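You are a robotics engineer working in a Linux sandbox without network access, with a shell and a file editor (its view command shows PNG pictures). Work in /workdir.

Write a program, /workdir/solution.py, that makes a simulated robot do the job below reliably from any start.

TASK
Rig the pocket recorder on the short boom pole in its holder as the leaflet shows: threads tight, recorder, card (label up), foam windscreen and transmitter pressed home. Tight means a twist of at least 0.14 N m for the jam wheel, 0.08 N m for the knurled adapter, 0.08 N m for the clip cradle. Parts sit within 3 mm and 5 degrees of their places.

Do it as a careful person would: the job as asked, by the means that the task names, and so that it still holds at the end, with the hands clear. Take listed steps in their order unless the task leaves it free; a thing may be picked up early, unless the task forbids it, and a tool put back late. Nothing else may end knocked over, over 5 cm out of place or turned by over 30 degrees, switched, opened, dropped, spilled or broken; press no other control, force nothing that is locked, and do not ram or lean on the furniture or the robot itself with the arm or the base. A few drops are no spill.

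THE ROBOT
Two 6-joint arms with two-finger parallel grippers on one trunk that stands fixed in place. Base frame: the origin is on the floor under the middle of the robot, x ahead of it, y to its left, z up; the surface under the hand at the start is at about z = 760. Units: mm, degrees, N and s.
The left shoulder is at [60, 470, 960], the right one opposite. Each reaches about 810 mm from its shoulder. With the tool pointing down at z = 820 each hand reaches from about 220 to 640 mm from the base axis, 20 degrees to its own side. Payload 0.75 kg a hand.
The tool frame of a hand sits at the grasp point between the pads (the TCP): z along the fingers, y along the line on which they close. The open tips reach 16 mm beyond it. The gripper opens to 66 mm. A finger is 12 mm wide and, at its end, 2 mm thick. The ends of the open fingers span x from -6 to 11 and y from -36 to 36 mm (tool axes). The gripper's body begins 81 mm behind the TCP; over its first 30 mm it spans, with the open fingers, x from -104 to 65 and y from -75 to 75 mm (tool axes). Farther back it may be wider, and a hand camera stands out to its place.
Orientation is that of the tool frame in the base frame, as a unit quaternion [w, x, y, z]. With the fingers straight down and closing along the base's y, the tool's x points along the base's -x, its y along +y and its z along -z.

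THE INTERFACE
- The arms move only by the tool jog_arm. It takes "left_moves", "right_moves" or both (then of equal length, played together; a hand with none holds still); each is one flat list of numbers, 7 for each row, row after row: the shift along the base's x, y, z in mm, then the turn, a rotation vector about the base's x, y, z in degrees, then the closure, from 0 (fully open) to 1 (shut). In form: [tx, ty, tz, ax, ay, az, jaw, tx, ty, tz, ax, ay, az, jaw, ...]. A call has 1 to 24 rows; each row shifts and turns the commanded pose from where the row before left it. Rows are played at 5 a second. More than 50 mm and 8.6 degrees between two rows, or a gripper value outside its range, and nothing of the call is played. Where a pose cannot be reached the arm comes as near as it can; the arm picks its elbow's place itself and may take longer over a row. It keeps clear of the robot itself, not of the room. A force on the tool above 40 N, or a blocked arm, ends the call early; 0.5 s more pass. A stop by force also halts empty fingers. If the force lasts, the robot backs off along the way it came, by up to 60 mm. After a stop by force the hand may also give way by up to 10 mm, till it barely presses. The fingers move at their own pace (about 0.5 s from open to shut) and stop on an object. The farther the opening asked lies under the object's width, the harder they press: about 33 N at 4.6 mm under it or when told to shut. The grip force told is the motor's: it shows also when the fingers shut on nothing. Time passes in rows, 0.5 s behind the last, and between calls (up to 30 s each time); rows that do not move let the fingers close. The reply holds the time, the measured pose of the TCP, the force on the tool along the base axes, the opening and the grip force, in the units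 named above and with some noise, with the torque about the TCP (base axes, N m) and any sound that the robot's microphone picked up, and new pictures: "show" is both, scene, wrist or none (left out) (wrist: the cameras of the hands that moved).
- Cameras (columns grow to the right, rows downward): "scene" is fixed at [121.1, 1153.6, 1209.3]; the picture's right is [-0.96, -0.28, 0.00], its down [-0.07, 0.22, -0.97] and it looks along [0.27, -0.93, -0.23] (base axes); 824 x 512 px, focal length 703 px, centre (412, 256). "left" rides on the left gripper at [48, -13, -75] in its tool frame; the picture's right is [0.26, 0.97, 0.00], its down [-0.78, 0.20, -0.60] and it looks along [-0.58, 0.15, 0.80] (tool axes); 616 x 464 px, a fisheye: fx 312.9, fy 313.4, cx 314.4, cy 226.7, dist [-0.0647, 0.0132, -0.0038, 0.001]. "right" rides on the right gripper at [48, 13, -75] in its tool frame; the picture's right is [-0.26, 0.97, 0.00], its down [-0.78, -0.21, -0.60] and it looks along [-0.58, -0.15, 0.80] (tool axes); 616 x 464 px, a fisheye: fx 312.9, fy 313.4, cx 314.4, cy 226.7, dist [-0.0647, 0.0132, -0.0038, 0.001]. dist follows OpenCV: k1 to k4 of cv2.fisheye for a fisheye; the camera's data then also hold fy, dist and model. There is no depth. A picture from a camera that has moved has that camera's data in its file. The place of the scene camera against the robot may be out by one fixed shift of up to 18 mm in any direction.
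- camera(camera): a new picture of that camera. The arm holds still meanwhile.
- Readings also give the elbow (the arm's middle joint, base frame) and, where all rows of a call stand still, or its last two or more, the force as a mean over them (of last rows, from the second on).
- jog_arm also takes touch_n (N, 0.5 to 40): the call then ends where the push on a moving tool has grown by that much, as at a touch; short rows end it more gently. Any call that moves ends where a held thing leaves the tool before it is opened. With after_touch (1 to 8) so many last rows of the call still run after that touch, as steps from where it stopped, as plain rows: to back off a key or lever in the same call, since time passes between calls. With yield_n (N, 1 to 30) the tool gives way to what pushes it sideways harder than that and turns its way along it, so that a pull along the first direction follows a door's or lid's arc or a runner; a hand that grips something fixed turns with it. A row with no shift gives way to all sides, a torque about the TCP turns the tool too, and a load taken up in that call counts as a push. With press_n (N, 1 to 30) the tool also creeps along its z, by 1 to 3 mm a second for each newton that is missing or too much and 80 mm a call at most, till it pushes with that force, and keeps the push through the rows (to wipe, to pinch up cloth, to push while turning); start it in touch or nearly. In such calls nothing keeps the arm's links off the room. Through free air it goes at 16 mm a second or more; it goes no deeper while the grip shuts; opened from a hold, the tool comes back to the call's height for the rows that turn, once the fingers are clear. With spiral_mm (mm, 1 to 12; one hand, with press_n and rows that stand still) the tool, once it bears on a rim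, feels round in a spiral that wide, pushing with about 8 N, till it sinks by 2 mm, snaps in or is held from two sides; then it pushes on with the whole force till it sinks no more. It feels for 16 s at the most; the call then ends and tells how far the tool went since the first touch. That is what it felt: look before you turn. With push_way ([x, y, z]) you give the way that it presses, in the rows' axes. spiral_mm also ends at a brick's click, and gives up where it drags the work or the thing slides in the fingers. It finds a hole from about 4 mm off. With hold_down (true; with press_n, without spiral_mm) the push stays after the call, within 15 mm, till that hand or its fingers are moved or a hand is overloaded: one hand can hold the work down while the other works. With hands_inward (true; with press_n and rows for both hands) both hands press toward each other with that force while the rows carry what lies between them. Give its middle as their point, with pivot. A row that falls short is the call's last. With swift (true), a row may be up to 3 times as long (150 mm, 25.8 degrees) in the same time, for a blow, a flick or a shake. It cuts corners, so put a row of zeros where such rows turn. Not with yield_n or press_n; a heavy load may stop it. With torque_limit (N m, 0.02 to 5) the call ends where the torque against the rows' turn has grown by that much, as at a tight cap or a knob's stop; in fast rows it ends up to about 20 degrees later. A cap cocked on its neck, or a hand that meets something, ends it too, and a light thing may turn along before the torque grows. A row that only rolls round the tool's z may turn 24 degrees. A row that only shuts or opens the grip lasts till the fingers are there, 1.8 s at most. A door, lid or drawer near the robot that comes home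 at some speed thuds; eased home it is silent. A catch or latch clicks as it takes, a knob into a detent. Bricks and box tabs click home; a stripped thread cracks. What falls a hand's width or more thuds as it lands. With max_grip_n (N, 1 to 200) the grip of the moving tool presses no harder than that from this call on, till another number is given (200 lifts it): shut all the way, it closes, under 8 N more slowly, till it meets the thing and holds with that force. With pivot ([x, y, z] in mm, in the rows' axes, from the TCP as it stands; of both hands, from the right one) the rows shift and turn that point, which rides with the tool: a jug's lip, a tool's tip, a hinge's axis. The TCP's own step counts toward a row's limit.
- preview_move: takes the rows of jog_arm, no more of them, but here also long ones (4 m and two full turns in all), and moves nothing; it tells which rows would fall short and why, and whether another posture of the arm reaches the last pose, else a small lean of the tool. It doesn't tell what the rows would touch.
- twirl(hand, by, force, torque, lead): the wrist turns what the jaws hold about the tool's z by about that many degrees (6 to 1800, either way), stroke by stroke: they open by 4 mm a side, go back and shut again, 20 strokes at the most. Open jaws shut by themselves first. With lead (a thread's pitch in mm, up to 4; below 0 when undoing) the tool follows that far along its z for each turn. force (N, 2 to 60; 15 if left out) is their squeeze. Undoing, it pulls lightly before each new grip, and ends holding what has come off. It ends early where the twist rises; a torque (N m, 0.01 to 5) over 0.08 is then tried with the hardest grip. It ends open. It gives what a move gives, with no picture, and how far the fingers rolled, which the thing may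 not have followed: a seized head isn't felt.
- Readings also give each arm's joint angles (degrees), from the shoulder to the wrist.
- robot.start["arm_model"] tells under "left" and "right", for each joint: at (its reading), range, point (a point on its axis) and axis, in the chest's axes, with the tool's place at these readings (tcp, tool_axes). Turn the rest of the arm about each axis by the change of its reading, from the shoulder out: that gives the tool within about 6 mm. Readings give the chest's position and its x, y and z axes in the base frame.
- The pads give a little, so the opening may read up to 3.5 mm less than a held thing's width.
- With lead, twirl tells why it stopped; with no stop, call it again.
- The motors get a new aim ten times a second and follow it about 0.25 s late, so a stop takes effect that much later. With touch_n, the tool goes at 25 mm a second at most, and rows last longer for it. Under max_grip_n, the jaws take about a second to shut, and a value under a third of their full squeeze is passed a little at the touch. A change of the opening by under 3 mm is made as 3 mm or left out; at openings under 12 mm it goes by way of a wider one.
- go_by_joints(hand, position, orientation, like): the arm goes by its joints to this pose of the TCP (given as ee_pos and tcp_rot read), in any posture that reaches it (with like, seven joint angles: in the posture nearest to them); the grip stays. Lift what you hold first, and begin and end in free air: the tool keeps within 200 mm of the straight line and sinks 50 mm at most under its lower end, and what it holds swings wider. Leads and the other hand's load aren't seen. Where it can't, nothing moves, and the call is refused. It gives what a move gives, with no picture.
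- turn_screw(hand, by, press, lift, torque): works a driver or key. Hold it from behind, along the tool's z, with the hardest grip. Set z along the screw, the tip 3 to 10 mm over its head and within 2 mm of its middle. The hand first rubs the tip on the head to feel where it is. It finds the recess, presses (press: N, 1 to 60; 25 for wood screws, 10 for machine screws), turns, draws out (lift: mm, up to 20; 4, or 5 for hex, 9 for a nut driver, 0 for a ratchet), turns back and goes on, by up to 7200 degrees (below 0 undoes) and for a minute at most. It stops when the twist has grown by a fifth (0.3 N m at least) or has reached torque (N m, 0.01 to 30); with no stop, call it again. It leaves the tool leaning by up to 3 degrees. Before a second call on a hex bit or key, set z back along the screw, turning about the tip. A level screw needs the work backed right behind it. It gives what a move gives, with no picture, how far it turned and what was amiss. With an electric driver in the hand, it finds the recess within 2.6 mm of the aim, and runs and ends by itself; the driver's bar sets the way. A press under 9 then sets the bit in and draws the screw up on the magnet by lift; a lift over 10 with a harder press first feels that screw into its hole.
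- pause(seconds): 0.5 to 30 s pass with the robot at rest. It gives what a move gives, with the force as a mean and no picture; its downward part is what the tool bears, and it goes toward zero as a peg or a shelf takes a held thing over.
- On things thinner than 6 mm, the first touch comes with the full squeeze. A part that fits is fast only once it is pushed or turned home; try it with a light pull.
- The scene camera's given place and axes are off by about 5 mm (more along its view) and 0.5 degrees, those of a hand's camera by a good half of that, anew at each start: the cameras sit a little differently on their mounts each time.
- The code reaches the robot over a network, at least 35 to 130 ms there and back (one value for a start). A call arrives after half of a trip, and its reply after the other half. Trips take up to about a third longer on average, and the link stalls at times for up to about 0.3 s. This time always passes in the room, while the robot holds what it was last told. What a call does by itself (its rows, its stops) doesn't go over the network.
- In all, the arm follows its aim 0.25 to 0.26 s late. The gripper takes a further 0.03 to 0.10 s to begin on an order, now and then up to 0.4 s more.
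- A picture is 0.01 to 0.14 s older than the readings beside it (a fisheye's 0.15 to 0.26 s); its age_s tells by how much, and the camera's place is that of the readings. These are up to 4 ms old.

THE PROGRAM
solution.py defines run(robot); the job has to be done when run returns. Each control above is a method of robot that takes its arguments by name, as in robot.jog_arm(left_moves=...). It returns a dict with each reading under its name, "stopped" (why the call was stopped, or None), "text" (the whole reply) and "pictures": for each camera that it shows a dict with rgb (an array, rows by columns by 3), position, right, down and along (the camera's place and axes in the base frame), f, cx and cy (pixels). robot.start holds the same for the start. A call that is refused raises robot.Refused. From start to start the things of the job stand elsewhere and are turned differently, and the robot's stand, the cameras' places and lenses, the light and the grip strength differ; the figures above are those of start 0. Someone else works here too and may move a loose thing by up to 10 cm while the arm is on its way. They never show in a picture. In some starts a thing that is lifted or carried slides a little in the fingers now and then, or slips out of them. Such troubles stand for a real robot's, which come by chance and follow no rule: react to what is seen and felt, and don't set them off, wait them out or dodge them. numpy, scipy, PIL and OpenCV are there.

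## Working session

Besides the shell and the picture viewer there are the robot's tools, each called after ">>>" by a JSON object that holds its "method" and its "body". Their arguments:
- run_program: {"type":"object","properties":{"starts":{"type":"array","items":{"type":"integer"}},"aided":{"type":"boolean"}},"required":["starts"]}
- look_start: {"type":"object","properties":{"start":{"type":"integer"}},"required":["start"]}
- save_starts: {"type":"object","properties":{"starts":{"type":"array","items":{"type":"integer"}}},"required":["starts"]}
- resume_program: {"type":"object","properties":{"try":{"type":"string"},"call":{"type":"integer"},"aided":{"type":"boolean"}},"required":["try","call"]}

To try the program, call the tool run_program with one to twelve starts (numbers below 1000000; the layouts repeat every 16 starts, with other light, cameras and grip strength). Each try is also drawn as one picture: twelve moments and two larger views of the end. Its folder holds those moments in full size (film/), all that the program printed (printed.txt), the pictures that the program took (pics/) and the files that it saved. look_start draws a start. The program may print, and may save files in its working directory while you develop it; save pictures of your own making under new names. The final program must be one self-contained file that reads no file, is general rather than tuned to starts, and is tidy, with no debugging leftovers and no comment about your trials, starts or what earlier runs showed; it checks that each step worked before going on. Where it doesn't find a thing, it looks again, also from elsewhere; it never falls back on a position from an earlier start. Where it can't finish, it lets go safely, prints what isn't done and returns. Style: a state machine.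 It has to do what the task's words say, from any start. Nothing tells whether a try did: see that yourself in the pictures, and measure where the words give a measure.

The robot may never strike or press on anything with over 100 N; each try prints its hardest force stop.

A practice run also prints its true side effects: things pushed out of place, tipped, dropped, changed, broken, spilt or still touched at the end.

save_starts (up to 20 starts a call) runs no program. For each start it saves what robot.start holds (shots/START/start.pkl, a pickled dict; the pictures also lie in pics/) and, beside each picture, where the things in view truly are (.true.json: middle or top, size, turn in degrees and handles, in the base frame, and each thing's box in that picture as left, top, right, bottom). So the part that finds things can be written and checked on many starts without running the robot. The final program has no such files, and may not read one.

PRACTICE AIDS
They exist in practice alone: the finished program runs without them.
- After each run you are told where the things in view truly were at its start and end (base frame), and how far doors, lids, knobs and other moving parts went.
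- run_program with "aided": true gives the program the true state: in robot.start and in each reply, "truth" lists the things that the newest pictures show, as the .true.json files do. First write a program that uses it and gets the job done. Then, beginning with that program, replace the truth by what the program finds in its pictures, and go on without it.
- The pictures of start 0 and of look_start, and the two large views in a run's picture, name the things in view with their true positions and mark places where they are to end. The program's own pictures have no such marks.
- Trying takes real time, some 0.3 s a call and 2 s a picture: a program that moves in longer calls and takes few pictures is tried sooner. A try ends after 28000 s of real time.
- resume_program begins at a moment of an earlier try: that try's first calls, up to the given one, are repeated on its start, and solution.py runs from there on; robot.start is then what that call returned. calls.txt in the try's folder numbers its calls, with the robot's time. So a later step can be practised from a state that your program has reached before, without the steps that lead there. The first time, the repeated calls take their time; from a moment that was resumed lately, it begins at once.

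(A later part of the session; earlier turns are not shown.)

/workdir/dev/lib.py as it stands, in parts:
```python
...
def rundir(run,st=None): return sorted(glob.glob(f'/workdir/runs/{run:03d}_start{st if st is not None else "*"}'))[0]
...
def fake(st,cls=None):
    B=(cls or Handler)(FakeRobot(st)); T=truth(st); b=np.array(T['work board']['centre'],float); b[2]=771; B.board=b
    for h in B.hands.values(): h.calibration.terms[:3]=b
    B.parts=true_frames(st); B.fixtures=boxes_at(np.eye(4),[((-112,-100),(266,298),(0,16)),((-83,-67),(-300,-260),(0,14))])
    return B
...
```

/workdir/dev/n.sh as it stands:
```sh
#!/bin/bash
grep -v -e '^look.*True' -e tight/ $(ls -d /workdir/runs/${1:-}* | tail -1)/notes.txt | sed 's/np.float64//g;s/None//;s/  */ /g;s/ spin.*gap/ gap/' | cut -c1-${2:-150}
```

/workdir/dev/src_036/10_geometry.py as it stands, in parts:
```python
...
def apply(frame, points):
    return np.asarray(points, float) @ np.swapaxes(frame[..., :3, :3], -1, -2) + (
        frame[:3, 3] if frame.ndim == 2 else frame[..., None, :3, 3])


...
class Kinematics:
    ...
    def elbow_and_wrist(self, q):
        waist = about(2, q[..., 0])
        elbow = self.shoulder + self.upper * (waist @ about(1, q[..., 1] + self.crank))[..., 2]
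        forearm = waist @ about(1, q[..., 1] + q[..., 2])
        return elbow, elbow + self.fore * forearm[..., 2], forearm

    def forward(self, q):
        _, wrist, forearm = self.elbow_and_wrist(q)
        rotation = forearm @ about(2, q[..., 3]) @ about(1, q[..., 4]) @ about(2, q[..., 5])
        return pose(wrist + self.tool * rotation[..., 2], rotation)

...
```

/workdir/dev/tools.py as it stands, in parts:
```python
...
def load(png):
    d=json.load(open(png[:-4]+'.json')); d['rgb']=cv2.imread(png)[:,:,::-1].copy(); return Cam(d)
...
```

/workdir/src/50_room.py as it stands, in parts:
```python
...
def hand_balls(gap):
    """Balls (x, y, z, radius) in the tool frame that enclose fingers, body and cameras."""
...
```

```bash
cd /workdir/dev; for s in 1 2 5; do echo == $s; ./n.sh 037_start$s 140 | sed -n '/set in the transmitter/,$p' | grep -v -e '^inspect' -e '^look' -e ^front -e ^refit -e ^take -e '^find' -e ^sight; done
```

```text
== 1
CHECKPOINT 808 set in the transmitter t=1269
plan transmitter right grip [ 0. -0.9 0.5] [0. 0.5 0.9] direct 
near 840 [-0.1 0.2 17.3 1.5 0.8 1.4] F [-3.1 -4.5 -2.7] 18.7
enter 0 0 841 [ 0.4 -0.4 15.1 2.2 0.3 1.7] F [-2. -1.9 -1.6] 18.7
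enter 0 0 842 [ 0.4 -0.1 15.2 2.2 0.4 1.6] F [-0.1 0.8 -1.7] 18.7
enter 0.9 0 843 [-0.1 -0.4 14. 2.4 0.7 1.4] F [-2.7 -0.8 -1.5] 18.7
enter 0.9 0 844 [-0.6 -0. 14.9 2.1 0.6 1.4] F [ 7.5 5.9 -0.1] 18.7
enter 3 0 845 [-0.3 0.3 11.5 2.5 0.6 2. ] F [-4.4 -2.5 -2.2] 18.7
enter 3 0 846 [-0.3 0.4 10.1 -0.1 -0.2 0.4] F [ 9.5 11.6 -0.1] 18.7
enter 3 0 847 [-0.4 0.4 7.1 -0.3 -0.3 0.1] F [ 7.7 9.3 -1.1] 18.7
 TRUE plug-in transmitter [489.0, -33.0, 922.0] 179.0 89
CHECKPOINT 850 press the transmitter home t=1330
press 1.5 851 [ 0. 0.9 5.9 -0.5 0. -0.2] F [-4.4 0.4 -6. ] 18.7
press 1.5 852 [-0. 1. 5.9 -0.5 0.1 -0.1] F [ 9.3 10.6 -5.1] 18.7
press 2.13158 853 [ 0.1 0.9 5.4 -0.5 0. -0. ] F [ 6.7 9.2 -3.2] 18.7
press 2.76316 854 [ 0.2 1.2 5.1 -0.6 -0.1 -0.3] F [11.8 13. -2.1] 18.7
press 3.39474 855 [ 0.2 1.2 4.8 -0.6 -0.1 -0.3] F [-2.3 2.9 -5. ] 18.7
press 4.02632 856 [ 0.2 1.2 4.6 -0.6 -0.1 -0.3] F [-1.1 4.7 -5.4] 18.7
press 4.65789 857 [ 0.4 1.2 3.9 -0.3 0.2 -0.3] F [-6. 2.5 -5.9] 18.7
press 4.65789 858 [ 0.7 1.2 3.9 -0.4 0.1 -0.1] F [-1.3 6.2 -4.9] 18.7
press 5.28947 859 [ 0.5 1. 3.9 -0.5 -0. 0. ] F [ 9.3 14.9 1.5] 18.7
press 5.92105 860 [ 0.6 1.1 3.6 -0.6 -0.1 0.2] F [ 1.3 8.7 -2.8] 18.7
brace left [ 28.6 292.6 23.1] [ 0.3 -0.1 -1. ]
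braced [-0.1 -0.8 -2.4 0. 0.1 -0.2] [-5.5 4.3 10.9]
braced [-0.3 -0.7 -2.2 -0.1 0.1 -0.1] [-11.2 7.5 21.2]
braced [-0.4 -0.7 -2.2 -0.3 0. 0. ] [-7.5 6.2 28.4]
press 3.6 870 [ 0.5 1.1 3.8 -0.6 -0.2 0.1] F [12.4 14.4 -2.1] 18.7
press 6.12632 871 [ 0.4 1. 3.1 -0.7 -0. -0.2] F [11.2 16. -3. ] 18.7
press 6.12632 872 [ 0.7 0.9 2.8 -0.7 0. -0. ] F [ 1.6 9. -4.3] 18.7
press 8.65263 873 [ 0.5 1. 2.6 -0.7 -0. -0. ] F [ 9.9 17.1 -1.8] 18.7
 call 874 jog_arm ['heard: snap']
press 11.1789 874 [ 0.2 1.1 -1.4 -0.4 -0.4 0.7] F [-0.5 11.2 -1.2] 18.7
recorder [-1.1 -0.2 -0.2 0. 0.7 1. ] -179.0 0.67
fit transmitter [-0.1 0.7 -0.1 -0.5 0.4 0.7] 0.75
 TRUE clip cradle [488.0, -98.0, 902.0] -179.0 0
 TRUE plug-in transmitter [487.0, -41.0, 922.0] -180.0 90
CHECKPOINT 895 leave the cradle tight t=1404
== 2
CHECKPOINT 1331 set in the transmitter t=1942
plan transmitter right grip [ 0. -1. -0.] [ 0. -0. 1.] relay (array([-110. , -126.6, 8.1]), 174, 90)
plan transmitter left grip [ 0. -0.7 -0.7] [-0. 0.7 -0.7] direct 
near 1388 [ 0.6 0.3 16.2 -1.9 0.8 -0.8] F [ 0. -0.6 -0.4] 18.7
enter 0 0 1389 [ 0.6 0.2 16.3 -1.9 0.8 -0.8] F [-2.9 1.5 -1.7] 18.7
enter 0.9 0 1390 [-1.2 0.5 15.8 -1.8 1. -1.1] F [ 4.6 -2.1 1.3] 18.7
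enter 3 0 1391 [ 1. 0.2 11.6 -1.8 0.6 -1.2] F [10.3 -2.6 2. ] 18.7
enter 3 0 1392 [ 0.1 1.2 10.4 0. -0.1 -0.2] F [-7.5 8.3 0.4] 18.7
enter 3 0 1393 [ 0. 1.2 9.1 0. -0.1 -0.4] F [-6.2 7.3 0.3] 18.7
 TRUE plug-in transmitter [506.0, 68.0, 925.0] 165.0 83
CHECKPOINT 1396 press the transmitter home t=2036
press 1.5 1397 [ 0. 0.5 8.9 -0.5 -0.3 -0.1] F [-10.8 9. -0.4] 18.7
press 2.13158 1398 [ 0.2 0.6 8.7 -0.3 0.3 0.2] F [-2.3 5. -1.7] 18.7
press 2.76316 1399 [ 0. 0.6 8.2 -0.3 -0.2 -0.1] F [-10.8 10.6 0.5] 18.7
press 3.39474 1400 [-0.1 0.6 8. -0.2 -0.1 -0. ] F [-1.7 6.5 3.3] 18.7
press 4.02632 1401 [-0. 0.6 7.9 -0.3 0.1 0.2] F [-5. 9.4 0.1] 18.7
press 4.65789 1402 [ 0. 0.7 7.8 -0.3 0.1 0.1] F [-6.7 10.3 -1.6] 18.7
press 5.28947 1403 [-0.1 0.7 7.5 -0.3 0. 0. ] F [-3.3 9.4 2.6] 18.7
press 5.92105 1404 [-0.1 0.7 7. -0.3 0. 0. ] F [-8.1 13.7 2. ] 18.7
brace right [ 23.8 -38.7 17.6] [ 0.7 0. -0.7]
braced [-0.1 -1.1 -5.3 -0.2 0.3 0.2] [-5.2 -7.4 10. ]
braced [-0.3 -1.3 -5.1 0.2 0.4 -0.2] [-2.8 0.6 16.4]
braced [-0.4 -1.3 -4.9 0.1 0.4 -0.3] [-2.2 -2. 25.8]
press 3.6 1414 [-0.3 0.5 8.4 -0.4 -0.1 0.2] F [1.3 4.9 2.3] 18.7
press 6.12632 1415 [-0.3 0.5 7.6 -0.3 -0.3 -0.1] F [12.5 2.6 2.5] 18.7
press 6.12632 1416 [-0.4 0.6 7.5 -0.4 0.1 0.2] F [9.1 3.4 0.2] 18.7
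press 8.65263 1417 [-0.2 0.6 7.5 -0.4 0. 0.2] F [ 0.2 12.5 0.5] 18.7
press 11.1789 1418 [ 0.1 0.5 6.9 -0.6 -0.1 0.1] F [ 0.1 13.2 0.2] 18.7
press 13.7053 1419 [-0.1 0.6 5.3 -0.6 -0.2 -0.2] F [ 8.4 11.7 3.7] 18.7
press 13.7053 1420 [-0.2 0.6 5.1 -0.6 -0.2 -0.2] F [ 6.6 13.7 4.2] 18.7
press 16.2316 1421 [-0.3 0.6 4.9 -0.6 -0.2 -0.3] F [ 9.5 17. 4. ] 18.7
 call 1422 jog_arm stopped in row 1 (left hand): the arm was blocked; the commanded pose is now the measured one ['stopped in row 1 (left ha
press 18.7579 1423 [ 0. 0.5 5.3 -0.6 -0.2 -0.1] F [-0.2 -0.3 -0.2] 18.7
 call 1424 jog_arm stopped in row 5 (left hand): the arm was blocked; the commanded pose is now the measured one ['stopped in row 5 (left ha
press 21.2842 1425 [ 0.1 0.5 5.2 -0.9 -0.4 -0.3] F [ 0.2 -0.8 -0.8] 18.7
 call 1426 jog_arm stopped in row 5 (left hand): the arm was blocked; the commanded pose is now the measured one ['stopped in row 5 (left ha
press 23.8105 1427 [ 0.2 0.4 5.2 -0.9 -0.3 -0.5] F [-2.2 0.4 -1.6] 18.7
recorder [-0.5 0.6 0.4 -0. 0.4 0.1] 165.8 0.73
fit transmitter [-0. -0. 8.2 2.1 -0.8 1.3] 0.69
TROUBLE 1447 press the transmitter home the transmitter is not home
 TRUE clip cradle [489.0, 2.0, 902.0] 166.0 0
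 TRUE plug-in transmitter [505.0, 65.0, 921.0] 165.0 93
CHECKPOINT 1452 press the transmitter home t=2123
recorder [-0.5 0.8 0.2 0. 0.2 0.1] 165.9 0.69
fit transmitter [-0.1 0.1 7.4 1.4 -0.7 1.6] 0.64
press 1.5 1478 [-0.1 0. 8.5 0. 0.1 -0. ] F [ 8.8 -1.7 1.1] 18.7
press 2.13158 1479 [-0.1 0. 8.2 -0.2 -0. -0.1] F [-10. 10.6 -0.5] 18.7
press 2.76316 1480 [ 0. 0.1 7.5 -0.1 -0.2 -0. ] F [-11.1 11.7 0.2] 18.7
press 2.76316 1481 [ 0.1 0. 7.3 -0.1 -0.1 0.1] F [-2.2 7.6 -0.2] 18.7
press 3.39474 1482 [-0.3 0.1 7.1 -0.1 0. 0.1] F [2.5 5.6 2.1] 18.7
press 4.02632 1483 [-0.4 0.1 7. -0.1 0. 0. ] F [5.3 5.8 2.7] 18.7
press 4.65789 1484 [-0.5 0.1 6.8 -0.1 0.1 0. ] F [2.5 6.8 1.8] 18.7
press 5.28947 1485 [-0.4 0.1 6.7 -0.1 0.1 0. ] F [-0.4 8. 1.2] 18.7
press 5.92105 1486 [-0.3 0.2 6.6 -0.1 0. 0. ] F [-1.7 9.8 0.7] 18.7
brace right [ 23.8 -38.7 17.6] [ 0.7 0. -0.7]
braced [ 0.1 -2.1 -5.5 -0.4 0.4 -0.1] [2.2 4.5 4.4]
braced [ 0.1 -2.2 -5.2 -0.1 0.3 -0.4] [-1.6 -0.8 12.2]
braced [-0.1 -2.3 -5.1 0.1 0.5 -0.4] [-2.8 -1.3 21.9]
press 3.6 1496 [-0.9 -0.3 6.5 -0.1 -0.1 0.1] F [-11.5 13.9 2. ] 18.7
press 6.12632 1497 [-0.8 -0.1 6.4 -0. -0. 0. ] F [9.7 3.8 2.7] 18.7
press 8.65263 1498 [-0.8 -0.3 6. 0. 0. -0.1] F [ 4.9 10. 3.5] 18.7
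press 11.1789 1499 [-0.8 -0.3 5.5 -0.1 0.1 -0.1] F [ 2.8 13.5 1.5] 18.7
 call 1500 jog_arm ['heard: snap']
press 13.7053 1500 [-0.4 0.1 0.9 -0.3 -0.2 -0.7] F [ 5.9 13.8 4.2] 18.7
recorder [-0.2 0.9 0.4 -0.4 0. -0.3] 165.6 0.74
fit transmitter [-0.5 0.3 0.4 1.5 -0.5 -0.2] 0.83
 TRUE clip cradle [489.0, 2.0, 902.0] 165.0 0
 TRUE plug-in transmitter [504.0, 57.0, 922.0] 165.0 91
CHECKPOINT 1522 leave the cradle tight t=2236
== 5
CHECKPOINT 1022 set in the transmitter t=1522
plan transmitter right grip [ 0. -1. -0.] [-0. 0. -1.] relay (array([-96.2, -94.5, 8.1]), 165, 90)
plan transmitter left grip [ 0. -0.7 -0.7] [-0. 0.7 -0.7] direct 
near 1077 [-0.1 0.3 18. -2. 0.8 -0.8] F [-5.8 3.3 -1.6] 19.0
enter 0 0 1078 [-0.5 1.9 14.2 -2. 0.8 -1.2] F [-7.1 4.4 -1.5] 19.0
enter 0 0 1079 [-1.3 1.1 15.4 -2.4 0.9 -1.4] F [ 1.8 -0.8 -0.2] 19.0
enter 0.9 0 1080 [-2. 1.2 15.1 -2.5 1. -1.6] F [ 5.7 -2. -0.4] 19.0
enter 3 0 1081 [ 0.9 0.5 11.5 -2.7 0.5 -1.4] F [-0.9 2.2 -1.6] 19.0
enter 3 0 1082 [ 0. 0.2 8.4 -0.4 -0.4 -0.3] F [-10.3 8.5 -1.1] 19.0
 TRUE plug-in transmitter [506.0, 67.0, 924.0] 165.0 87
CHECKPOINT 1085 press the transmitter home t=1616
press 1.5 1086 [ 0. -0.3 8.2 -0.7 -0.2 -0.2] F [2.2 3.3 0.9] 19.0
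press 2.13158 1087 [ 0.2 -0.2 8. -0.6 -0.2 -0.2] F [-3.4 5.6 -1.4] 19.0
press 2.76316 1088 [ 0.3 -0.3 4.9 -0.2 -0.1 -0.2] F [3.7 3.1 0.7] 19.0
press 2.76316 1089 [-0.3 -0.6 4.6 -0.2 -0.3 0. ] F [-13.5 14.4 0.7] 19.0
press 3.39474 1090 [-0.3 -0.8 4.6 -0.2 -0.1 0.1] F [5.3 4.1 1.5] 19.0
press 4.02632 1091 [-0.3 -0.7 4.5 -0.2 0.1 0. ] F [10.4 1. 2.6] 18.7
press 4.65789 1092 [-0.5 -0.5 3.9 -0.4 -0.4 -0. ] F [-14.9 17.3 0.8] 19.0
press 5.28947 1093 [-0.2 -0.4 3.8 -0.4 -0.4 0.1] F [3.5 7. 0.6] 18.7
press 5.92105 1094 [-0.2 -0.3 3.7 -0.4 -0.3 0.1] F [ 4.7 7.4 -0.9] 18.7
brace right [ 23.9 -39.4 17.3] [ 0.7 0. -0.7]
braced [-0.1 -0.9 -6. -0.3 0.2 0. ] [-2.3 -5.4 8. ]
braced [-0.2 -1.1 -5.9 0.1 0.5 -0.2] [-4. -6. 18.4]
braced [-1.3 -1.7 -5.6 0.1 0.6 -0.5] [ 0.7 3.3 22.4]
press 3.6 1104 [-0.5 -0.7 3.7 -0.4 -0.4 -0.2] F [9.5 1.6 1.9] 18.7
press 6.12632 1105 [-0.7 -0.6 3.6 -0.4 -0. -0.1] F [11.3 3.4 2.4] 18.7
press 8.65263 1106 [-0.6 -0.5 3. -0.4 -0.1 -0.1] F [ 0.5 10.8 1.4] 18.7
press 11.1789 1107 [-0.8 -0.6 2.5 -0.3 -0.1 -0.2] F [-1. 16.3 0.2] 18.7
press 13.7053 1108 [-0.9 -0.6 2. -0.6 -0.1 -0.4] F [ 7.9 14.1 2.4] 18.7
press 16.2316 1109 [-0.8 -0.4 1.9 -0.7 -0.2 -0.5] F [ 1.6 19.3 1.1] 18.7
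 call 1110 jog_arm stopped in row 3 (left hand): the arm was blocked; the commanded pose is now the measured one ['heard: snap', 'stopped in
press 18.7579 1111 [ 0.4 -0.7 -1.7 -0.7 -0.3 -0.4] F [-6.2 0.8 -4.5] 18.7
recorder [ 0.1 0.1 -0.3 0.1 0.1 0.2] 165.7 0.69
fit transmitter [ 0.4 0.9 0.4 0.3 -0.1 0. ] 0.72
 TRUE clip cradle [488.0, 1.0, 902.0] 166.0 0
 TRUE plug-in transmitter [502.0, 57.0, 922.0] 166.0 90
CHECKPOINT 1132 leave the cradle tight t=1690
```

```bash
cd /workdir/dev; ./n.sh 037_start2 140 | sed -n '/set in the recorder/,/set in the card/p' | grep -v  -e '^look' -e ^front -e ^refit -e ^take -e '^find' -e ^sight | head -90
```

```text
CHECKPOINT 888 set in the recorder t=1296
plan recorder right grip [ 0. -0.1 -1. ] [-0. 1. -0.1] relay (array([-91.3, -32.7, 0. ]), -120, 0)
inspect recorder [ 0. -0.4 0.2 -0.4 0.1 -0.1] 0.7 0.9 51.8 TRUTH [-5.4 11.3 0.7] tilt 0/1
inspect recorder [ 0.1 -0.1 -0.1 -0.1 -0.2 0.1] 0.72 0.9 51.8 TRUTH [10.3 -6.6 0.4] tilt 0/0
plan recorder right grip [ 0. -0.5 -0.9] [ 0. -0.9 0.5] direct 
inspect recorder [ 0.1 0.3 -0.2 0. -0.1 -0.1] 0.78 0.87 51.8 TRUTH [10.2 -6.9 0.3] tilt 0/1
inspect recorder [-0. 0.1 -0. 0.2 0. 0. ] 0.75 0.87 51.8 TRUTH [ -3. -13.5 0.7] tilt 0/1
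inspect recorder [-0. 0. -0. 0. 0. 0.] 0.75 0.87 51.8 TRUTH [ -2.7 -13.4 0.7] tilt 0/1
inspect recorder [-0. 0. 0. -0. -0. -0.] 0.75 0.87 51.8 TRUTH [ -2.6 -13.2 1. ] tilt 0/0
near 978 [-1. -1.9 25.5 0.2 -0.1 0. ] F [2.2 3.4 0.3] 51.8
enter 0 0 979 [-1.4 -2.5 22.2 0.2 -0.1 -0.1] F [-0.8 -1. 0.4] 51.8
enter 0 0 980 [ 0.3 -0.6 18.2 0.9 -0.5 0.2] F [-5.9 -5.2 -2.2] 51.8
enter 0 0 981 [-0.3 -1.6 20.1 0.7 -0.4 0.2] F [-2. -1.6 -2.1] 51.8
enter 0.6 0 982 [-1.6 -1.6 19.8 0.7 -0.1 0. ] F [ 4.8 3.8 -0.4] 51.8
enter 2 0 983 [-1.3 -1. 19.3 0.9 -0.2 0. ] F [ 1.5 1.6 -0.9] 51.8
enter 2 1 984 [-0.4 -0.8 17.6 0.9 -0.5 -0.1] F [ 0.2 -0.3 -1.7] 51.8
enter 2 1 985 [-0.1 0.5 16.9 1.3 -0.7 -0.3] F [-5.3 -4.8 -1.9] 51.8
enter 2 1 986 [ 0.2 -0.1 16.3 1.2 -0.5 0.2] F [-6. -5.2 -2.7] 51.8
enter 2 1 987 [-0. 0.1 16.9 1.4 -0.5 0.2] F [-6.8 -4.9 -1.8] 51.8
enter 2 2 988 [ 0. -1.6 16. 1.1 -0.2 0.3] F [ 1.9 2.8 -1.1] 51.8
enter 2 2 989 [-0.1 -1.1 15. 1.4 0. 0.1] F [-3.2 -1.6 -1.2] 51.8
enter 2 2 990 [ 0.1 -1.6 5.9 0.1 -0.4 -0. ] F [ 9.6 7.9 -0.7] 51.8
inspect recorder [-0. 0. 0. 0. 0. -0.] 0.76 0.87 51.8 TRUTH [ -2.4 -13.6 1.5] tilt 0/1
 TRUE pocket recorder [486.0, -6.0, 923.0] 165.0 1
CHECKPOINT 993 press the recorder home t=1470
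press 1 994 [-0.8 -2.9 4.8 -0.4 0.2 0. ] F [5.8 6.1 1.2] 51.8
press 1 995 [-0.7 -3.1 4.1 -0.8 0.3 -0.2] F [8. 6.7 1.2] 51.8
press 3.94737 996 [-0.3 -1.9 1.9 -0.6 0. -0.3] F [0. 1.2 3.3] 51.8
press 3.94737 997 [-0.2 -1.8 1.9 -0.5 0.2 -0.2] F [-2.8 -2.8 2.8] 51.8
press 6.89474 998 [-0.2 -1.8 1.8 -0.5 0.2 0.1] F [-3.9 -3. 5.4] 51.8
press 9.84211 999 [-0.4 -1.7 1.5 -0.6 0. -0. ] F [-2.6 -1.7 10.1] 51.8
press 12.7895 1000 [-0.6 -1.9 1.4 -0.5 -0.1 -0.2] F [-4.8 -4. 13.8] 51.8
press 15.7368 1001 [-0.7 -2. 1.3 -0.5 -0.1 -0.1] F [-1.8 -2.4 17.8] 51.8
press 18.6842 1002 [-0.6 -1.8 1.4 -0.6 0.1 -0.1] F [-1.6 -1.6 18.9] 51.8
press 21.6316 1003 [-0.7 -1.8 1.2 -0.6 0.1 -0.1] F [-6.9 -5.5 22. ] 51.8
press 24.5789 1004 [-0.7 -1.8 1. -0.5 -0.2 -0.2] F [-8.1 -7. 25.2] 51.8
press 27.5263 1005 [-0.9 -2. 0.8 -0.5 -0.1 -0.2] F [ 6.3 6. 32. ] 51.8
recorder [-0.2 -4.2 2.6 -3.1 -0. 0.4] 165.6 0.64
TROUBLE 1014 press the recorder home the recorder is not home
 TRUE clip cradle [489.0, 3.0, 902.0] 165.0 0
 TRUE pocket recorder [487.0, -4.0, 920.0] 166.0 3
CHECKPOINT 1019 press the recorder home t=1505
recorder [-0.1 -3.7 2.6 -3.5 0.4 -0. ] 165.6 0.6
press 1 1035 [ 0. -2.3 1.8 -0.6 0.2 -0.2] F [-6.2 -5.6 1.7] 51.8
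press 3.94737 1036 [-0.2 -2.4 1.6 -0.6 0.2 -0.2] F [-5.1 -3.9 5.5] 51.8
press 6.89474 1037 [-0.2 -2.2 1.6 -0.4 0.1 -0.1] F [-1.8 -0.9 8.2] 51.8
press 9.84211 1038 [-0.3 -2.3 1.3 -0.5 0.2 -0.1] F [ 3.7 2.1 14.7] 51.8
press 12.7895 1039 [-0.4 -2.1 1.1 -0.5 0.1 -0.2] F [-0.9 -0.5 17. ] 51.8
press 15.7368 1040 [-0.5 -2. 1. -0.4 0.1 -0.1] F [-6.8 -4.4 17.5] 51.8
press 18.6842 1041 [-0.5 -2.1 1. -0.4 -0. -0.2] F [ 1.3 -0.2 22. ] 51.8
press 21.6316 1042 [-0.5 -2. 0.8 -0.4 0. -0.1] F [-0.4 -0.8 25.1] 51.8
press 24.5789 1043 [-0.5 -1.9 0.7 -0.4 0. -0.1] F [-4.1 -2.8 27.1] 51.8
press 27.5263 1044 [-0.4 -1.7 0.5 -0.4 -0.1 -0.1] F [-4.6 -3.6 31.4] 51.8
recorder [-0.4 -3. 2.7 -3. -0.1 -0.1] 165.5 0.72
TROUBLE 1053 press the recorder home the recorder is not home
 TRUE clip cradle [489.0, 3.0, 902.0] 165.0 0
 TRUE pocket recorder [487.0, -5.0, 920.0] 165.0 3
CHECKPOINT 1058 press the recorder home t=1559
recorder [-0.9 -3.8 1.9 -3.2 0.4 -0. ] 165.5 0.58
press 1 1075 [-0. -2.7 3.3 -0.6 0.3 -0.1] F [-6.6 -6.2 0.7] 51.8
press 3.94737 1076 [-0.2 -2.5 1.2 -0.5 0.2 -0. ] F [-3.6 -1.1 7.4] 51.8
press 3.94737 1077 [-0.2 -2.2 1.3 -0.5 0.1 -0. ] F [-2. -0.8 5.3] 51.8
press 6.89474 1078 [-0.1 -2. 1.1 -0.5 0.2 -0.1] F [-1.5 -1.1 8. ] 51.8
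press 9.84211 1079 [-0.3 -2.3 0.9 -0.3 0. 0.2] F [-6.5 -5.8 14.9] 51.8
press 12.7895 1080 [-0.3 -2.1 1. -0.5 0.1 -0. ] F [ 5.5 6. 13.9] 51.8
press 15.7368 1081 [-0.4 -2. 0.8 -0.5 0.1 -0. ] F [ 4.1 2.2 20.9] 51.8
press 18.6842 1082 [-0. -1.9 0.6 -0.5 -0. -0. ] F [-4.5 -2.8 22. ] 51.8
press 21.6316 1083 [-0.1 -1.9 0.4 -0.5 -0.1 -0.1] F [-3.8 -2.5 25.5] 51.8
press 24.5789 1084 [-0.2 -1.9 0.2 -0.5 -0. -0.1] F [-4.4 -4.3 29.1] 51.8
press 27.5263 1085 [-0.5 -1.9 0.1 -0.6 -0.1 -0.2] F [-1.2 -0.5 35.2] 51.8
recorder [ 0.1 -3.3 2.2 -3.1 0.2 -0.2] 165.3 0.65
TROUBLE 1095 press the recorder home the recorder is not home
 TRUE clip cradle [489.0, 3.0, 902.0] 165.0 0
 TRUE pocket recorder [486.0, -5.0, 920.0] 165.0 3
CHECKPOINT 1100 press the recorder home t=1617
recorder [ 0. -3.8 2.1 -3.1 0.1 -0.1] 165.2 0.59
press 1 1116 [-0.2 -2.3 1.5 -0.5 0.1 0.2] F [-6.6 -6.6 1.4] 51.8
press 1 1117 [-0.1 -2. 1.4 -0.5 0.1 0.2] F [5.3 5. 1.7] 51.8
press 3.94737 1118 [-0.1 -1.9 1.2 -0.5 0. 0. ] F [2.8 2.9 6.8] 51.8
press 6.89474 1119 [-0.2 -2. 1.1 -0.5 0.1 -0.1] F [-0.3 -1. 8.4] 51.8
press 9.84211 1120 [-0.2 -1.8 1. -0.3 0.1 0. ] F [-3.8 -2.4 11. ] 51.8
press 12.7895 1121 [-0. -1.4 0.7 -0.5 0.1 -0. ] F [ 6.3 5. 18.8] 51.8
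press 15.7368 1122 [-0.2 -1.7 0.4 -0.3 -0.3 0.1] F [-8.9 -7.8 20.8] 51.8
press 18.6842 1123 [-0.3 -1.7 0.5 -0.5 -0.1 0. ] F [ 0.6 -0.8 21.6] 51.8
press 21.6316 1124 [-0.7 -2. 0.3 -0.6 -0.1 -0. ] F [ 4.3 3.3 30.9] 51.8
press 24.5789 1125 [-0.7 -2. 0.3 -0.6 -0.1 -0.2] F [-3.2 -2.3 29.5] 51.8
press 27.5263 1126 [-0.6 -1.8 0.1 -0.5 -0.2 -0.2] F [-4.7 -2.7 30.5] 51.8
recorder [-0.2 -5.1 2.4 -3. 0.1 -0.1] 165.1 0.7
TROUBLE 1135 press the recorder home the recorder is not home
 TRUE clip cradle [489.0, 3.0, 902.0] 165.0 0
```

```bash
cd /workdir/dev; for s in 037_start1 037_start2 037_start4 037_start5 036_start0 036_start3 036_start8 036_start13 036_start10; do echo == $s; ./n.sh $s 140 | sed -n '/start the cradle/,/set in the recorder/p' | grep -e '^over' -e ^plunged -e ^sunk -e ^turned -e ^pulled -e 'TRUE clip' | tail -9| cut -c1-90; done
```

```text
== 037_start1
over c 476 part [ 75.8 0.4 122.2] tilt 0.3 yaw 180.0 F [ 4.5 1.2 -2.7] gap 57.7
plunged c 479 part [ 76. 0. 118.9] tilt 0.5 yaw 180.0 F [-6.7 -4.3 -0.2] gap 57.7
plunged c 482 part [ 76. -0.4 117.2] tilt 0.3 yaw -179.4 F [-0.7 -0.7 3.7] gap 57.7
turned c 483 part [ 75.5 -0.1 116.9] tilt 0.5 yaw 120.0 F [ 5.1 3.4 -0.8] gap 57.7
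pulled c 486 part [ 74.7 0.4 118.5] tilt 0.3 yaw 119.2 F [ 3.9 3.2 -13.3] gap 57.7
 TRUE clip cradle [490.0, -99.0, 907.0] 119.0 0
 TRUE clip cradle [488.0, -97.0, 902.0] -180.0 0
== 037_start2
over c 745 part [ 74.5 0.6 123.4] tilt 0.4 yaw -179.7 F [-5.2 -3.7 -1.5] gap 57.6
plunged c 748 part [ 74.2 0.3 118.2] tilt 0.6 yaw -179.9 F [-5.7 -5.2 3. ] gap 57.6
plunged c 751 part [ 74.2 0.2 118.3] tilt 0.7 yaw -179.8 F [-1.3 -1.4 -2.1] gap 57.6
plunged c 754 part [ 74.4 0.7 118.5] tilt 1.5 yaw -179.9 F [-8. -7.4 1.2] gap 57.6
turned c 755 part [ 74.9 1.3 117.6] tilt 0.4 yaw 119.6 F [-8.9 -9.9 4.3] gap 57.6
pulled c 758 part [ 74. 0.5 118.4] tilt 0.4 yaw 118.6 F [ 3.6 2.7 -8.8] gap 57.6
 TRUE clip cradle [490.0, 1.0, 907.0] 119.0 0
 TRUE clip cradle [489.0, 3.0, 902.0] 165.0 0
== 037_start4
over c 483 part [ 74.4 0.6 123.1] tilt 0.4 yaw -179.9 F [ 1. 0.8 -0.1] gap 57.8
plunged c 486 part [ 74.1 1. 118.8] tilt 0.7 yaw -179.8 F [-7.5 -6.6 2. ] gap 57.8
plunged c 489 part [ 74. 1.1 118.9] tilt 1.0 yaw -180.0 F [-3.2 -2.5 4.2] gap 57.8
plunged c 492 part [ 74.2 0.2 117.9] tilt 0.5 yaw -179.5 F [ 2.1 2.9 -1.2] gap 57.8
turned c 493 part [ 75.1 0.8 117.1] tilt 0.4 yaw 120.3 F [-5.1 -6.3 4. ] gap 57.8
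pulled c 496 part [ 74.9 0.6 118.6] tilt 0.6 yaw 119.6 F [ 4.6 3.7 -10.1] gap 57.8
 TRUE clip cradle [439.0, -49.0, 907.0] 120.0 0
 TRUE clip cradle [438.0, -48.0, 902.0] 166.0 0
== 037_start5
over c 626 part [ 76.1 0.8 125.6] tilt 0.7 yaw 179.6 F [1.9 0.8 0.7] gap 57.7
plunged c 629 part [ 74.4 -0.3 118.6] tilt 0.7 yaw -179.7 F [-4.5 -4.5 -0.6] gap 57.7
plunged c 632 part [ 74.7 0.5 117.9] tilt 0.3 yaw -179.9 F [ 7.1 5.2 -0.5] gap 57.7
plunged c 635 part [ 74.5 0.6 117.9] tilt 0.7 yaw -180.0 F [2.5 0. 1.5] gap 57.7
turned c 636 part [ 75.6 0.6 117.7] tilt 0.7 yaw 120.3 F [-4.5 -5.6 1.5] gap 57.7
pulled c 639 part [ 74.9 0. 118.6] tilt 0.3 yaw 119.7 F [ 6.4 6.5 -10.7] gap 57.7
 TRUE clip cradle [489.0, 1.0, 907.0] 120.0 0
 TRUE clip cradle [488.0, 2.0, 902.0] 165.0 0
== 036_start0
over c 486 part [ 75.6 -0. 123.2] tilt 0.5 yaw -179.7 F [ 5.8 3.3 -1.2] gap 57.7
plunged c 489 part [ 74.3 0.2 118.4] tilt 0.8 yaw -179.4 F [-6.8 -2.9 -0.8] gap 57.7
plunged c 492 part [ 73.8 -0.2 119.3] tilt 1.0 yaw -179.3 F [-1.5 -1.5 -2.9] gap 57.7
plunged c 495 part [ 74.1 0.6 118.3] tilt 0.8 yaw -179.1 F [3.6 2.6 1.8] gap 57.8
turned c 496 part [ 75.2 0.3 118. ] tilt 0.5 yaw 119.6 F [-3.3 -3.8 -3.3] gap 57.7
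pulled c 499 part [ 74.8 0. 118.1] tilt 0.6 yaw 119.0 F [ 9.4 8. -10.8] gap 57.7
 TRUE clip cradle [539.0, -99.0, 907.0] 119.0 0
 TRUE clip cradle [538.0, -98.0, 902.0] 166.0 0
== 036_start3
over c 461 part [ 75.3 -0.1 124.5] tilt 0.4 yaw -179.8 F [-3. -0.4 -2.3] gap 57.8
plunged c 464 part [ 77.2 1.1 119.3] tilt 0.4 yaw -179.9 F [-4.7 -2.5 1.2] gap 57.8
plunged c 467 part [ 75.1 -0.9 118. ] tilt 2.6 yaw 179.1 F [-1.9 -1.3 2.9] gap 57.8
plunged c 470 part [ 75.1 -0.9 118.2] tilt 2.5 yaw 179.7 F [-3.7 -3. 2.4] gap 57.8
turned c 471 part [ 74. -0.2 116.7] tilt 0.2 yaw 119.5 F [5.7 4.7 0.9] gap 57.8
pulled c 474 part [ 74.3 -0.3 117.4] tilt 0.5 yaw 119.1 F [ 5.4 3.4 -13.1] gap 57.8
 TRUE clip cradle [490.0, -149.0, 907.0] 119.0 0
 TRUE clip cradle [488.0, -147.0, 902.0] 179.0 0
== 036_start8
over c 549 part [ 77.6 -0.8 122.9] tilt 0.2 yaw -180.0 F [-3.5 4.8 -0.5] gap 57.6
plunged c 552 part [ 77. -0.5 118.9] tilt 0.8 yaw 179.9 F [-12.6 10.2 0.9] gap 57.6
plunged c 555 part [ 77.1 -0.6 118.8] tilt 0.7 yaw -179.8 F [-2.9 2.4 3.5] gap 57.6
plunged c 558 part [ 77.2 -0.6 118.9] tilt 0.7 yaw 179.9 F [-10.5 9.7 1.2] gap 57.6
turned c 559 part [ 78.6 -1.1 118.2] tilt 0.4 yaw 120.2 F [ 8. -6.8 9.1] gap 57.6
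pulled c 562 part [ 77.5 -1. 119.2] tilt 0.5 yaw 120.7 F [ 4.3 -4.1 -7.8] gap 57.6
 TRUE clip cradle [493.0, 100.0, 907.0] 121.0 0
 TRUE clip cradle [492.0, 101.0, 902.0] 180.0 0
== 036_start13
over c 448 part [ 74.5 1.4 123.2] tilt 1.0 yaw 179.8 F [-5.6 -4.5 -0.5] gap 57.6
plunged c 451 part [ 75.3 1.1 118.6] tilt 0.8 yaw 179.4 F [-5.6 -3.1 4.3] gap 57.9
plunged c 454 part [ 75.1 1.2 118.4] tilt 0.7 yaw 179.6 F [-4.8 -2.3 4.9] gap 57.9
plunged c 457 part [ 75.4 1.3 118.5] tilt 0.8 yaw 179.8 F [-5.5 -2.9 3.4] gap 57.9
turned c 458 part [ 76.2 1.3 117.8] tilt 0.4 yaw 120.0 F [6.5 3.6 2.2] gap 57.9
pulled c 461 part [ 75.9 0.8 118.7] tilt 1.5 yaw 119.7 F [ 2.9 2.5 -9.6] gap 57.9
 TRUE clip cradle [440.0, -149.0, 907.0] 120.0 0
 TRUE clip cradle [439.0, -147.0, 902.0] 180.0 0
== 036_start10
over c 429 part [ 75.6 0.1 123.3] tilt 0.6 yaw -179.8 F [ 2.1 3.2 -0.5] gap 57.7
plunged c 432 part [ 76.5 1.2 118.9] tilt 0.5 yaw 179.5 F [-2.9 -3.1 1.8] gap 57.7
plunged c 435 part [ 74.9 -1.1 116.9] tilt 0.9 yaw 179.2 F [-1. -1.4 1.9] gap 57.7
turned c 436 part [ 74. -1.2 116.6] tilt 0.4 yaw 119.8 F [6.3 5.8 0.2] gap 57.7
pulled c 439 part [ 75.2 0.2 118.6] tilt 0.4 yaw 119.8 F [ 1.9 1.1 -12.6] gap 57.7
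 TRUE clip cradle [440.0, -149.0, 907.0] 120.0 0
 TRUE clip cradle [438.0, -148.0, 902.0] 179.0 0
```

```bash
cd /workdir/dev; grep -h -B3 -A1 "meet the robot" ../runs/037_start2/notes.txt ../runs/037_start5/notes.txt | cut -c1-330 | head -30; grep -l "meet the robot" ../runs/*/notes.txt; cat > t3.py <<'EOF'
from lib import *
for st,calls in ((2,range(355,369)),(5,range(868,873))):
    R=pickle.load(open(rundir(37,st)+'/reads.pkl','rb')); B=fake(st)
    for r in R:
        if r['call'] in calls:
            h=B.hands[r['side']]; k=h.kinematics; F=k.forward(r['q']); e,w,_=k.elbow_and_wrist(r['q'])
            print(st,r['call'],r['side'],r['q'].round(),'tcp',F[:3,3].round(),'z',F[:3,2].round(2),'x',F[:3,0].round(2),'wrist',w.round(),'elbow',e.round())
EOF
python t3.py
```

```text
plan adapter right grip [ 0.  -0.8 -0.6] [-0.   0.6 -0.8] relay (array([-111.1,   82.3,    0. ]), -169, 0)
look 56 call 360 right True [-0.1 -0.1  0.1  0.2  0.1  0.1]
refit adapter [-0.4  0.1  0.   0.   1.1 -0.1] 0.61 1.0
   call 361 jog_arm None ["right hand out of reach, approached as far as the arm can: row 3 (row 3: the arm would meet the robot's body; short by 8.0 mm and 0.0 degrees)"]
   call 363 jog_arm None ["right hand out of reach, approached as far as the arm can: row 2 (row 2: the arm would meet the robot's body; short by 15.0 mm and 1.0 degrees)"]
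   call 365 jog_arm None ["right hand out of reach, approached as far as the arm can: row 2 (row 2: the arm would meet the robot's body; short by 7.0 mm and 0.0 degrees)"]
   call 367 jog_arm None ["right hand out of reach, approached as far as the arm can: row 2 (row 2: the arm would meet the robot's body; short by 38.0 mm and 2.0 degrees)"]
take adapter [ 20.1 -13.8 -27.5  -1.1  -0.1   0.1] [1.  1.2 1.7]
--
find card 35.0 (array([ -75.4, -281.3,    2.3]), -90, 0, 0.56)
look 99 call 868 right True [ 0.4 -0.3  0.8 -0.1 -0.1 -0. ]
front 0.0
   call 870 jog_arm None ["right hand out of reach, approached as far as the arm can: row 3 (row 3: the arm would meet the robot's body; short by 5.0 mm and 0.0 degrees)"]
look 100 call 874 right True [ 0.2 -1.  -0.3  0.1 -0.1 -0.2]
../runs/035_start10/notes.txt
../runs/037_start2/notes.txt
../runs/037_start5/notes.txt
2 355 right [31. 34. 88. 15. 94. 61.] tcp [ 343. -242.  864.] z [-0.61 -0.07 -0.79] x [-0.67  0.58  0.47] wrist [ 466. -229. 1021.] elbow [ 245. -360. 1177.]
2 358 right [ 69.  16. 128. -37.  55. -44.] tcp [ 252. -244.  819.] z [ 0.39 -0.35 -0.85] x [ 0.65 -0.55  0.52] wrist [ 174. -174.  990.] elbow [ 110. -340. 1232.]
2 359 right [ 69.  16. 128. -37.  55. -44.] tcp [ 252. -244.  819.] z [ 0.39 -0.35 -0.85] x [ 0.65 -0.55  0.52] wrist [ 174. -174.  990.] elbow [ 110. -339. 1232.]
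2 362 right [ 68.  17. 129. -39.  52. -42.] tcp [ 257. -250.  810.] z [ 0.4  -0.35 -0.85] x [ 0.65 -0.55  0.53] wrist [ 178. -180.  980.] elbow [ 115. -335. 1229.]
2 364 right [ 68.  17. 129. -39.  52. -42.] tcp [ 258. -250.  809.] z [ 0.4  -0.35 -0.85] x [ 0.65 -0.55  0.53] wrist [ 178. -181.  978.] elbow [ 115. -334. 1228.]
2 366 right [ 68.  17. 129. -39.  52. -42.] tcp [ 258. -249.  808.] z [ 0.4  -0.34 -0.85] x [ 0.65 -0.55  0.52] wrist [ 178. -181.  978.] elbow [ 115. -334. 1228.]
2 368 right [ 68.  17. 129. -39.  51. -42.] tcp [ 258. -247.  808.] z [ 0.4  -0.33 -0.85] x [ 0.65 -0.55  0.52] wrist [ 178. -181.  978.] elbow [ 116. -334. 1228.]
5 871 right [ 71.  16. 138. -68.  57.  34.] tcp [ 293. -272.  839.] z [ 0.73 -0.29 -0.62] x [-0.1  -0.94  0.32] wrist [ 148. -213.  963.] elbow [ 105. -338. 1232.]
5 872 right [ 68.  15. 134. -60.  57.  46.] tcp [ 297. -266.  842.] z [ 0.65 -0.33 -0.69] x [-0.4  -0.91  0.06] wrist [ 167. -200.  980.] elbow [ 109. -346. 1235.]
```

```bash
cd /workdir/dev; grep -h "meet the robot" ../runs/035_start10/notes.txt | cut -c1-200; cat > t3.py <<'EOF'
from lib import *
B=fake(0); W=[]
for f in glob.glob('/workdir/runs/03[4-7]*/reads.pkl'):
    for r in pickle.load(open(f,'rb')):
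        k=B.hands[r['side']].kinematics; e,w,_=k.elbow_and_wrist(r['q']); W.append(np.r_[w,k.forward(r['q'])[:3,3]])
W=np.array(W); W[:,1]=abs(W[:,1]); W[:,4]=abs(W[:,4])
for y in range(0,400,30):
    m=(W[:,1]>=y)&(W[:,1]<y+30)
    if m.any(): i=W[m][:,0].argmin(); print(y,m.sum(),W[m][i].round(), np.percentile(W[m][:,0],2).round())
EOF
python t3.py; ls ../start0/pics
```

```text
   call 848 jog_arm None ["right hand out of reach, approached as far as the arm can: row 19 (row 19: the arm would meet the robot's body; short by 5.0 mm and 2.0 degrees)"]
0 920 [125.  11. 987. 246.  52. 833.] 163.0
30 835 [ 80.  57. 970. 260.  41. 884.] 213.0
60 559 [144.  73. 989. 261. 115. 832.] 212.0
90 1971 [  43.  110. 1018.  168.  146.  866.] 256.0
120 1766 [ 84. 128. 976. 239. 207. 877.] 207.0
150 1752 [152. 171. 916. 352. 171. 920.] 265.0
180 1138 [ 51. 205. 981. 220. 232. 878.] 172.0
210 399 [148. 213. 963. 293. 271. 838.] 254.0
240 292 [167. 241. 997. 292. 285. 847.] 211.0
270 244 [ 170.  291. 1037.  272.  314.  866.] 295.0
300 171 [ 198.  327. 1066.  257.  317.  876.] 271.0
330 174 [ 182.  340. 1019.  293.  371.  856.] 273.0
360 102 [ 195.  375. 1047.  274.  415.  868.] 250.0
390 79 [ 171.  410. 1081.  201.  287.  927.] 180.0
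000_left.json
000_left.png
000_right.json
000_right.png
000_scene.json
000_scene.png
```

View /workdir/start0/pics/000_scene.png

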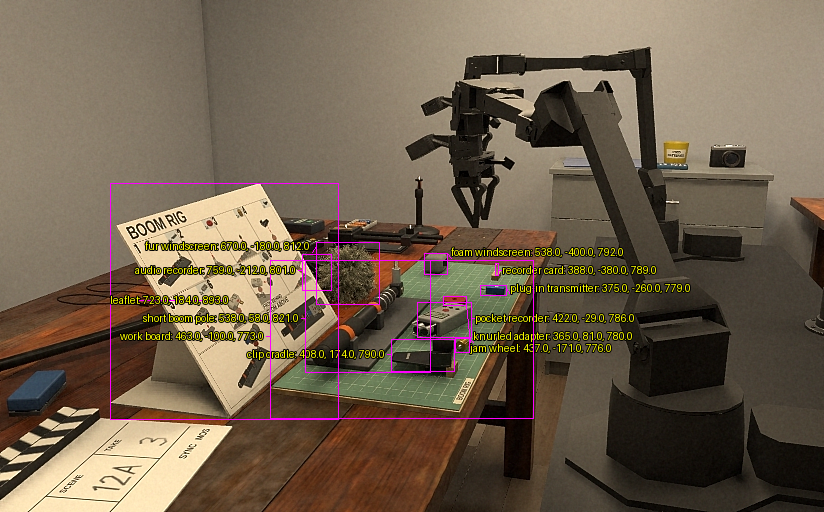

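```bash
cd /workdir/dev; cat > t3.py <<'EOF'
from lib import *
B=fake(0); W=[]
for f in glob.glob('/workdir/runs/03[4-7]*/reads.pkl'):
    for r in pickle.load(open(f,'rb')):
        k=B.hands[r['side']].kinematics; e,w,_=k.elbow_and_wrist(r['q']); F=k.forward(r['q'])
        low=apply(F,hand_balls(60)[:,:3]); m=low[:,0]<200
        if w[0]<200 or r['q'][2]>124: W.append((r['side'][0],tuple((r['q']/6).round()*6),w.round(),F[:3,3].round(),(low[m,2]-hand_balls(60)[m,3]).min().round() if m.any() else None,f[14:25],r['call']))
seen=set()
for w in sorted(W,key=lambda w:(w[0],w[1][2])):
    if w[1][:3] not in seen: seen.add(w[1][:3]); print(w[0],np.array(w[1]).astype(int),*w[2:])
R=pickle.load(open(rundir(35,10)+'/reads.pkl','rb'))
for r in R:
    if 846<r['call']<851: k=B.hands[r['side']].kinematics; e,w,_=k.elbow_and_wrist(r['q']); F=k.forward(r['q']); print(r['call'],r['q'].round(),w.round(),F[:3,3].round(),F[:3,2],F[:3,0])
print(B.hands['right'].kinematics.limits)
EOF
python t3.py | tail -60
```

```text
r [ 18   0 132   0  48 -72] [ 338. -380. 1061.] [ 339. -373.  861.] None 037_start1/ 676
r [ 18   6 132   0  42 -72] [ 333. -379. 1035.] [ 337. -375.  835.] None 037_start1/ 679
r [ 18  12 138 102  30  42] [ 308. -382.  969.] [ 370. -259.  824.] None 037_start2/ 412
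r [ 24  18 138 114  30  36] [ 313. -364.  950.] [ 379. -244.  805.] None 037_start2/ 415
r [  48   18  138 -138   36 -108] [ 246. -263.  942.] [ 397. -209.  822.] None 035_start8/ 786
r [  48   24  138 -138   36 -108] [ 246. -263.  942.] [ 397. -209.  822.] None 035_start8/ 787
r [ 90  12 138 -66  66 -54] [  51. -205.  981.] [ 220. -231.  878.] 842.0 035_start10 816
r [ 24 -24 138 -12  60 -12] [ 242. -393. 1146.] [ 278. -411.  951.] None 035_start10 845
r [  54   18  138 -114   30  156] [ 216. -261.  960.] [ 359. -229.  825.] None 036_start3/ 259
r [  6  18 138  96  36  36] [ 339. -454.  957.] [ 415. -334.  818.] None 036_start10 718
r [  6  24 138 102  36  30] [ 342. -452.  935.] [ 419. -333.  794.] None 036_start10 721
r [  0  12 138  90  36  42] [ 327. -478.  968.] [ 403. -361.  825.] None 036_start10 724
r [ -6   6 138  72  42  60] [ 319. -509. 1004.] [ 380. -386.  859.] None 036_start10 730
r [-18  -6 138   6  30   0] [ 306. -545. 1065.] [ 370. -550.  876.] None 036_start13 603
r [ 72  18 138 -66  60  36] [ 148. -213.  963.] [ 293. -271.  838.] 836.0 037_start5/ 871
r [ -6  18 138 138  30 -72] [ 324. -493.  954.] [ 465. -437.  824.] None 036_start0/ 786
r [  0   0 138  30  54 -24] [ 310. -473. 1044.] [ 293. -385.  866.] None 037_start4/ 685
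r [ 30   6 138   0  42 -54] [ 293. -319. 1014.] [ 289. -327.  814.] None 037_start4/ 700
r [  30   18  138   96   30 -138] [ 297. -317.  970.] [ 319. -186.  821.] None 037_start1/ 261
r [ -6  -6 138  30  48 -30] [ 299. -505. 1057.] [ 329. -432.  873.] None 037_start1/ 670
r [ 24   6 138 -78  24  78] [ 298. -350. 1004.] [ 418. -389.  849.] None 037_start1/ 748
r [ 66   6 144 -60  48  72] [ 167. -241.  997.] [ 292. -284.  848.] 895.0 037_start2/ 1182
r [-18 -24 144  18  66  12] [ 242. -520. 1126.] [ 267. -462.  937.] None 035_start10 781
r [-18 -12 144  12  30  48] [ 268. -545. 1058.] [ 335. -545.  870.] None 036_start3/ 605
r [-18   6 144 114  30 -72] [ 296. -540.  982.] [ 430. -490.  844.] None 036_start3/ 739
r [ 12 -12 144   0  48 -78] [ 288. -424. 1063.] [ 288. -427.  863.] None 036_start10 626
r [ 12  -6 144   0  48 -78] [ 288. -424. 1063.] [ 288. -427.  863.] None 036_start10 627
r [ 12   0 144   0  36 -78] [ 286. -424. 1013.] [ 289. -426.  813.] None 036_start10 630
r [ 18   0 144 -78  24  42] [ 272. -389. 1022.] [ 387. -428.  863.] None 036_start10 702
r [ -6   6 144  78  42  48] [ 308. -505. 1000.] [ 384. -387.  857.] None 036_start10 727
r [ -6   0 144  84  36 174] [ 288. -494. 1004.] [ 373. -387.  858.] None 036_start10 903
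r [ 30   0 144 -84  30  48] [ 264. -365. 1000.] [ 381. -424.  849.] None 036_start13 738
r [ 30 -12 144  -6  24  96] [ 250. -360. 1058.] [ 323. -329.  875.] None 036_start13 766
r [ 12 -24 150  -6  42  -6] [ 224. -432. 1081.] [ 272. -437.  887.] None 036_start10 620
r [  0   0 150 102  30 168] [ 267. -480.  997.] [ 370. -382.  857.] None 036_start10 767
r [ -6   0 150  78  30  90] [ 277. -482. 1013.] [ 362. -380.  865.] None 036_start10 782
r [-36 -42 150  30  48 -24] [ 158. -545. 1118.] [ 267. -542.  950.] 977.0 036_start13 600
r [ 48 -18 150 -18  36  30] [ 198. -327. 1067.] [ 257. -317.  876.] 924.0 036_start13 853
r [  24   18  150 -162   42  -90] [ 250. -376.  935.] [ 409. -348.  817.] None 037_start5/ 954
r [ 54  18 150 -96  54  54] [ 182. -297.  942.] [ 343. -352.  837.] 897.0 036_start0/ 708
r [ 60  -6 150 -48  42  24] [ 170. -291. 1037.] [ 272. -314.  866.] 898.0 037_start4/ 692
r [ 18 -12 156 -48  24  24] [ 224. -415. 1035.] [ 319. -441.  861.] None 036_start3/ 662
r [ 18 -18 156 -48  24  24] [ 224. -416. 1035.] [ 319. -441.  861.] None 036_start3/ 663
r [ 36 -18 156 -42  36  30] [ 195. -375. 1047.] [ 274. -415.  868.] 912.0 036_start10 623
r [  0   0 156 126  36 102] [ 231. -469.  974.] [ 352. -375.  846.] None 036_start10 741
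r [ -6  -6 156  90  30 174] [ 248. -482. 1018.] [ 352. -390.  874.] None 036_start10 891
r [ -6   6 156 114  42 114] [ 247. -491.  971.] [ 356. -380.  846.] None 036_start10 909
r [-18  -6 156  90  42 132] [ 222. -516. 1001.] [ 331. -406.  875.] None 036_start10 914
r [ 24 -30 156 -18  36 -18] [ 187. -416. 1067.] [ 264. -424.  883.] 930.0 036_start13 666
r [ 48 -12 156 -66  36  84] [ 182. -341. 1019.] [ 293. -373.  856.] 902.0 037_start1/ 673
r [ -6 -12 162 102  36 114] [ 209. -489. 1007.] [ 326. -397.  875.] 914.0 036_start10 779
r [ 24 -24 162 -30  24   6] [ 178. -421. 1040.] [ 267. -427.  861.] 901.0 036_start13 669
849 [ 86.  21. 122. -55.  79. -34.] [  84. -128.  976.] [ 239. -208.  877.] [ 0.77 -0.4  -0.49] [ 0.44 -0.23  0.87]
850 [ 86.  21. 122. -55.  79. -34.] [  84. -128.  976.] [ 239. -207.  877.] [ 0.77 -0.4  -0.5 ] [ 0.44 -0.23  0.87]
[[-175.  175.]
 [-104.   70.]
 [   2.  178.]
 [-175.  175.]
 [-105.  126.]
 [-175.  175.]]
```

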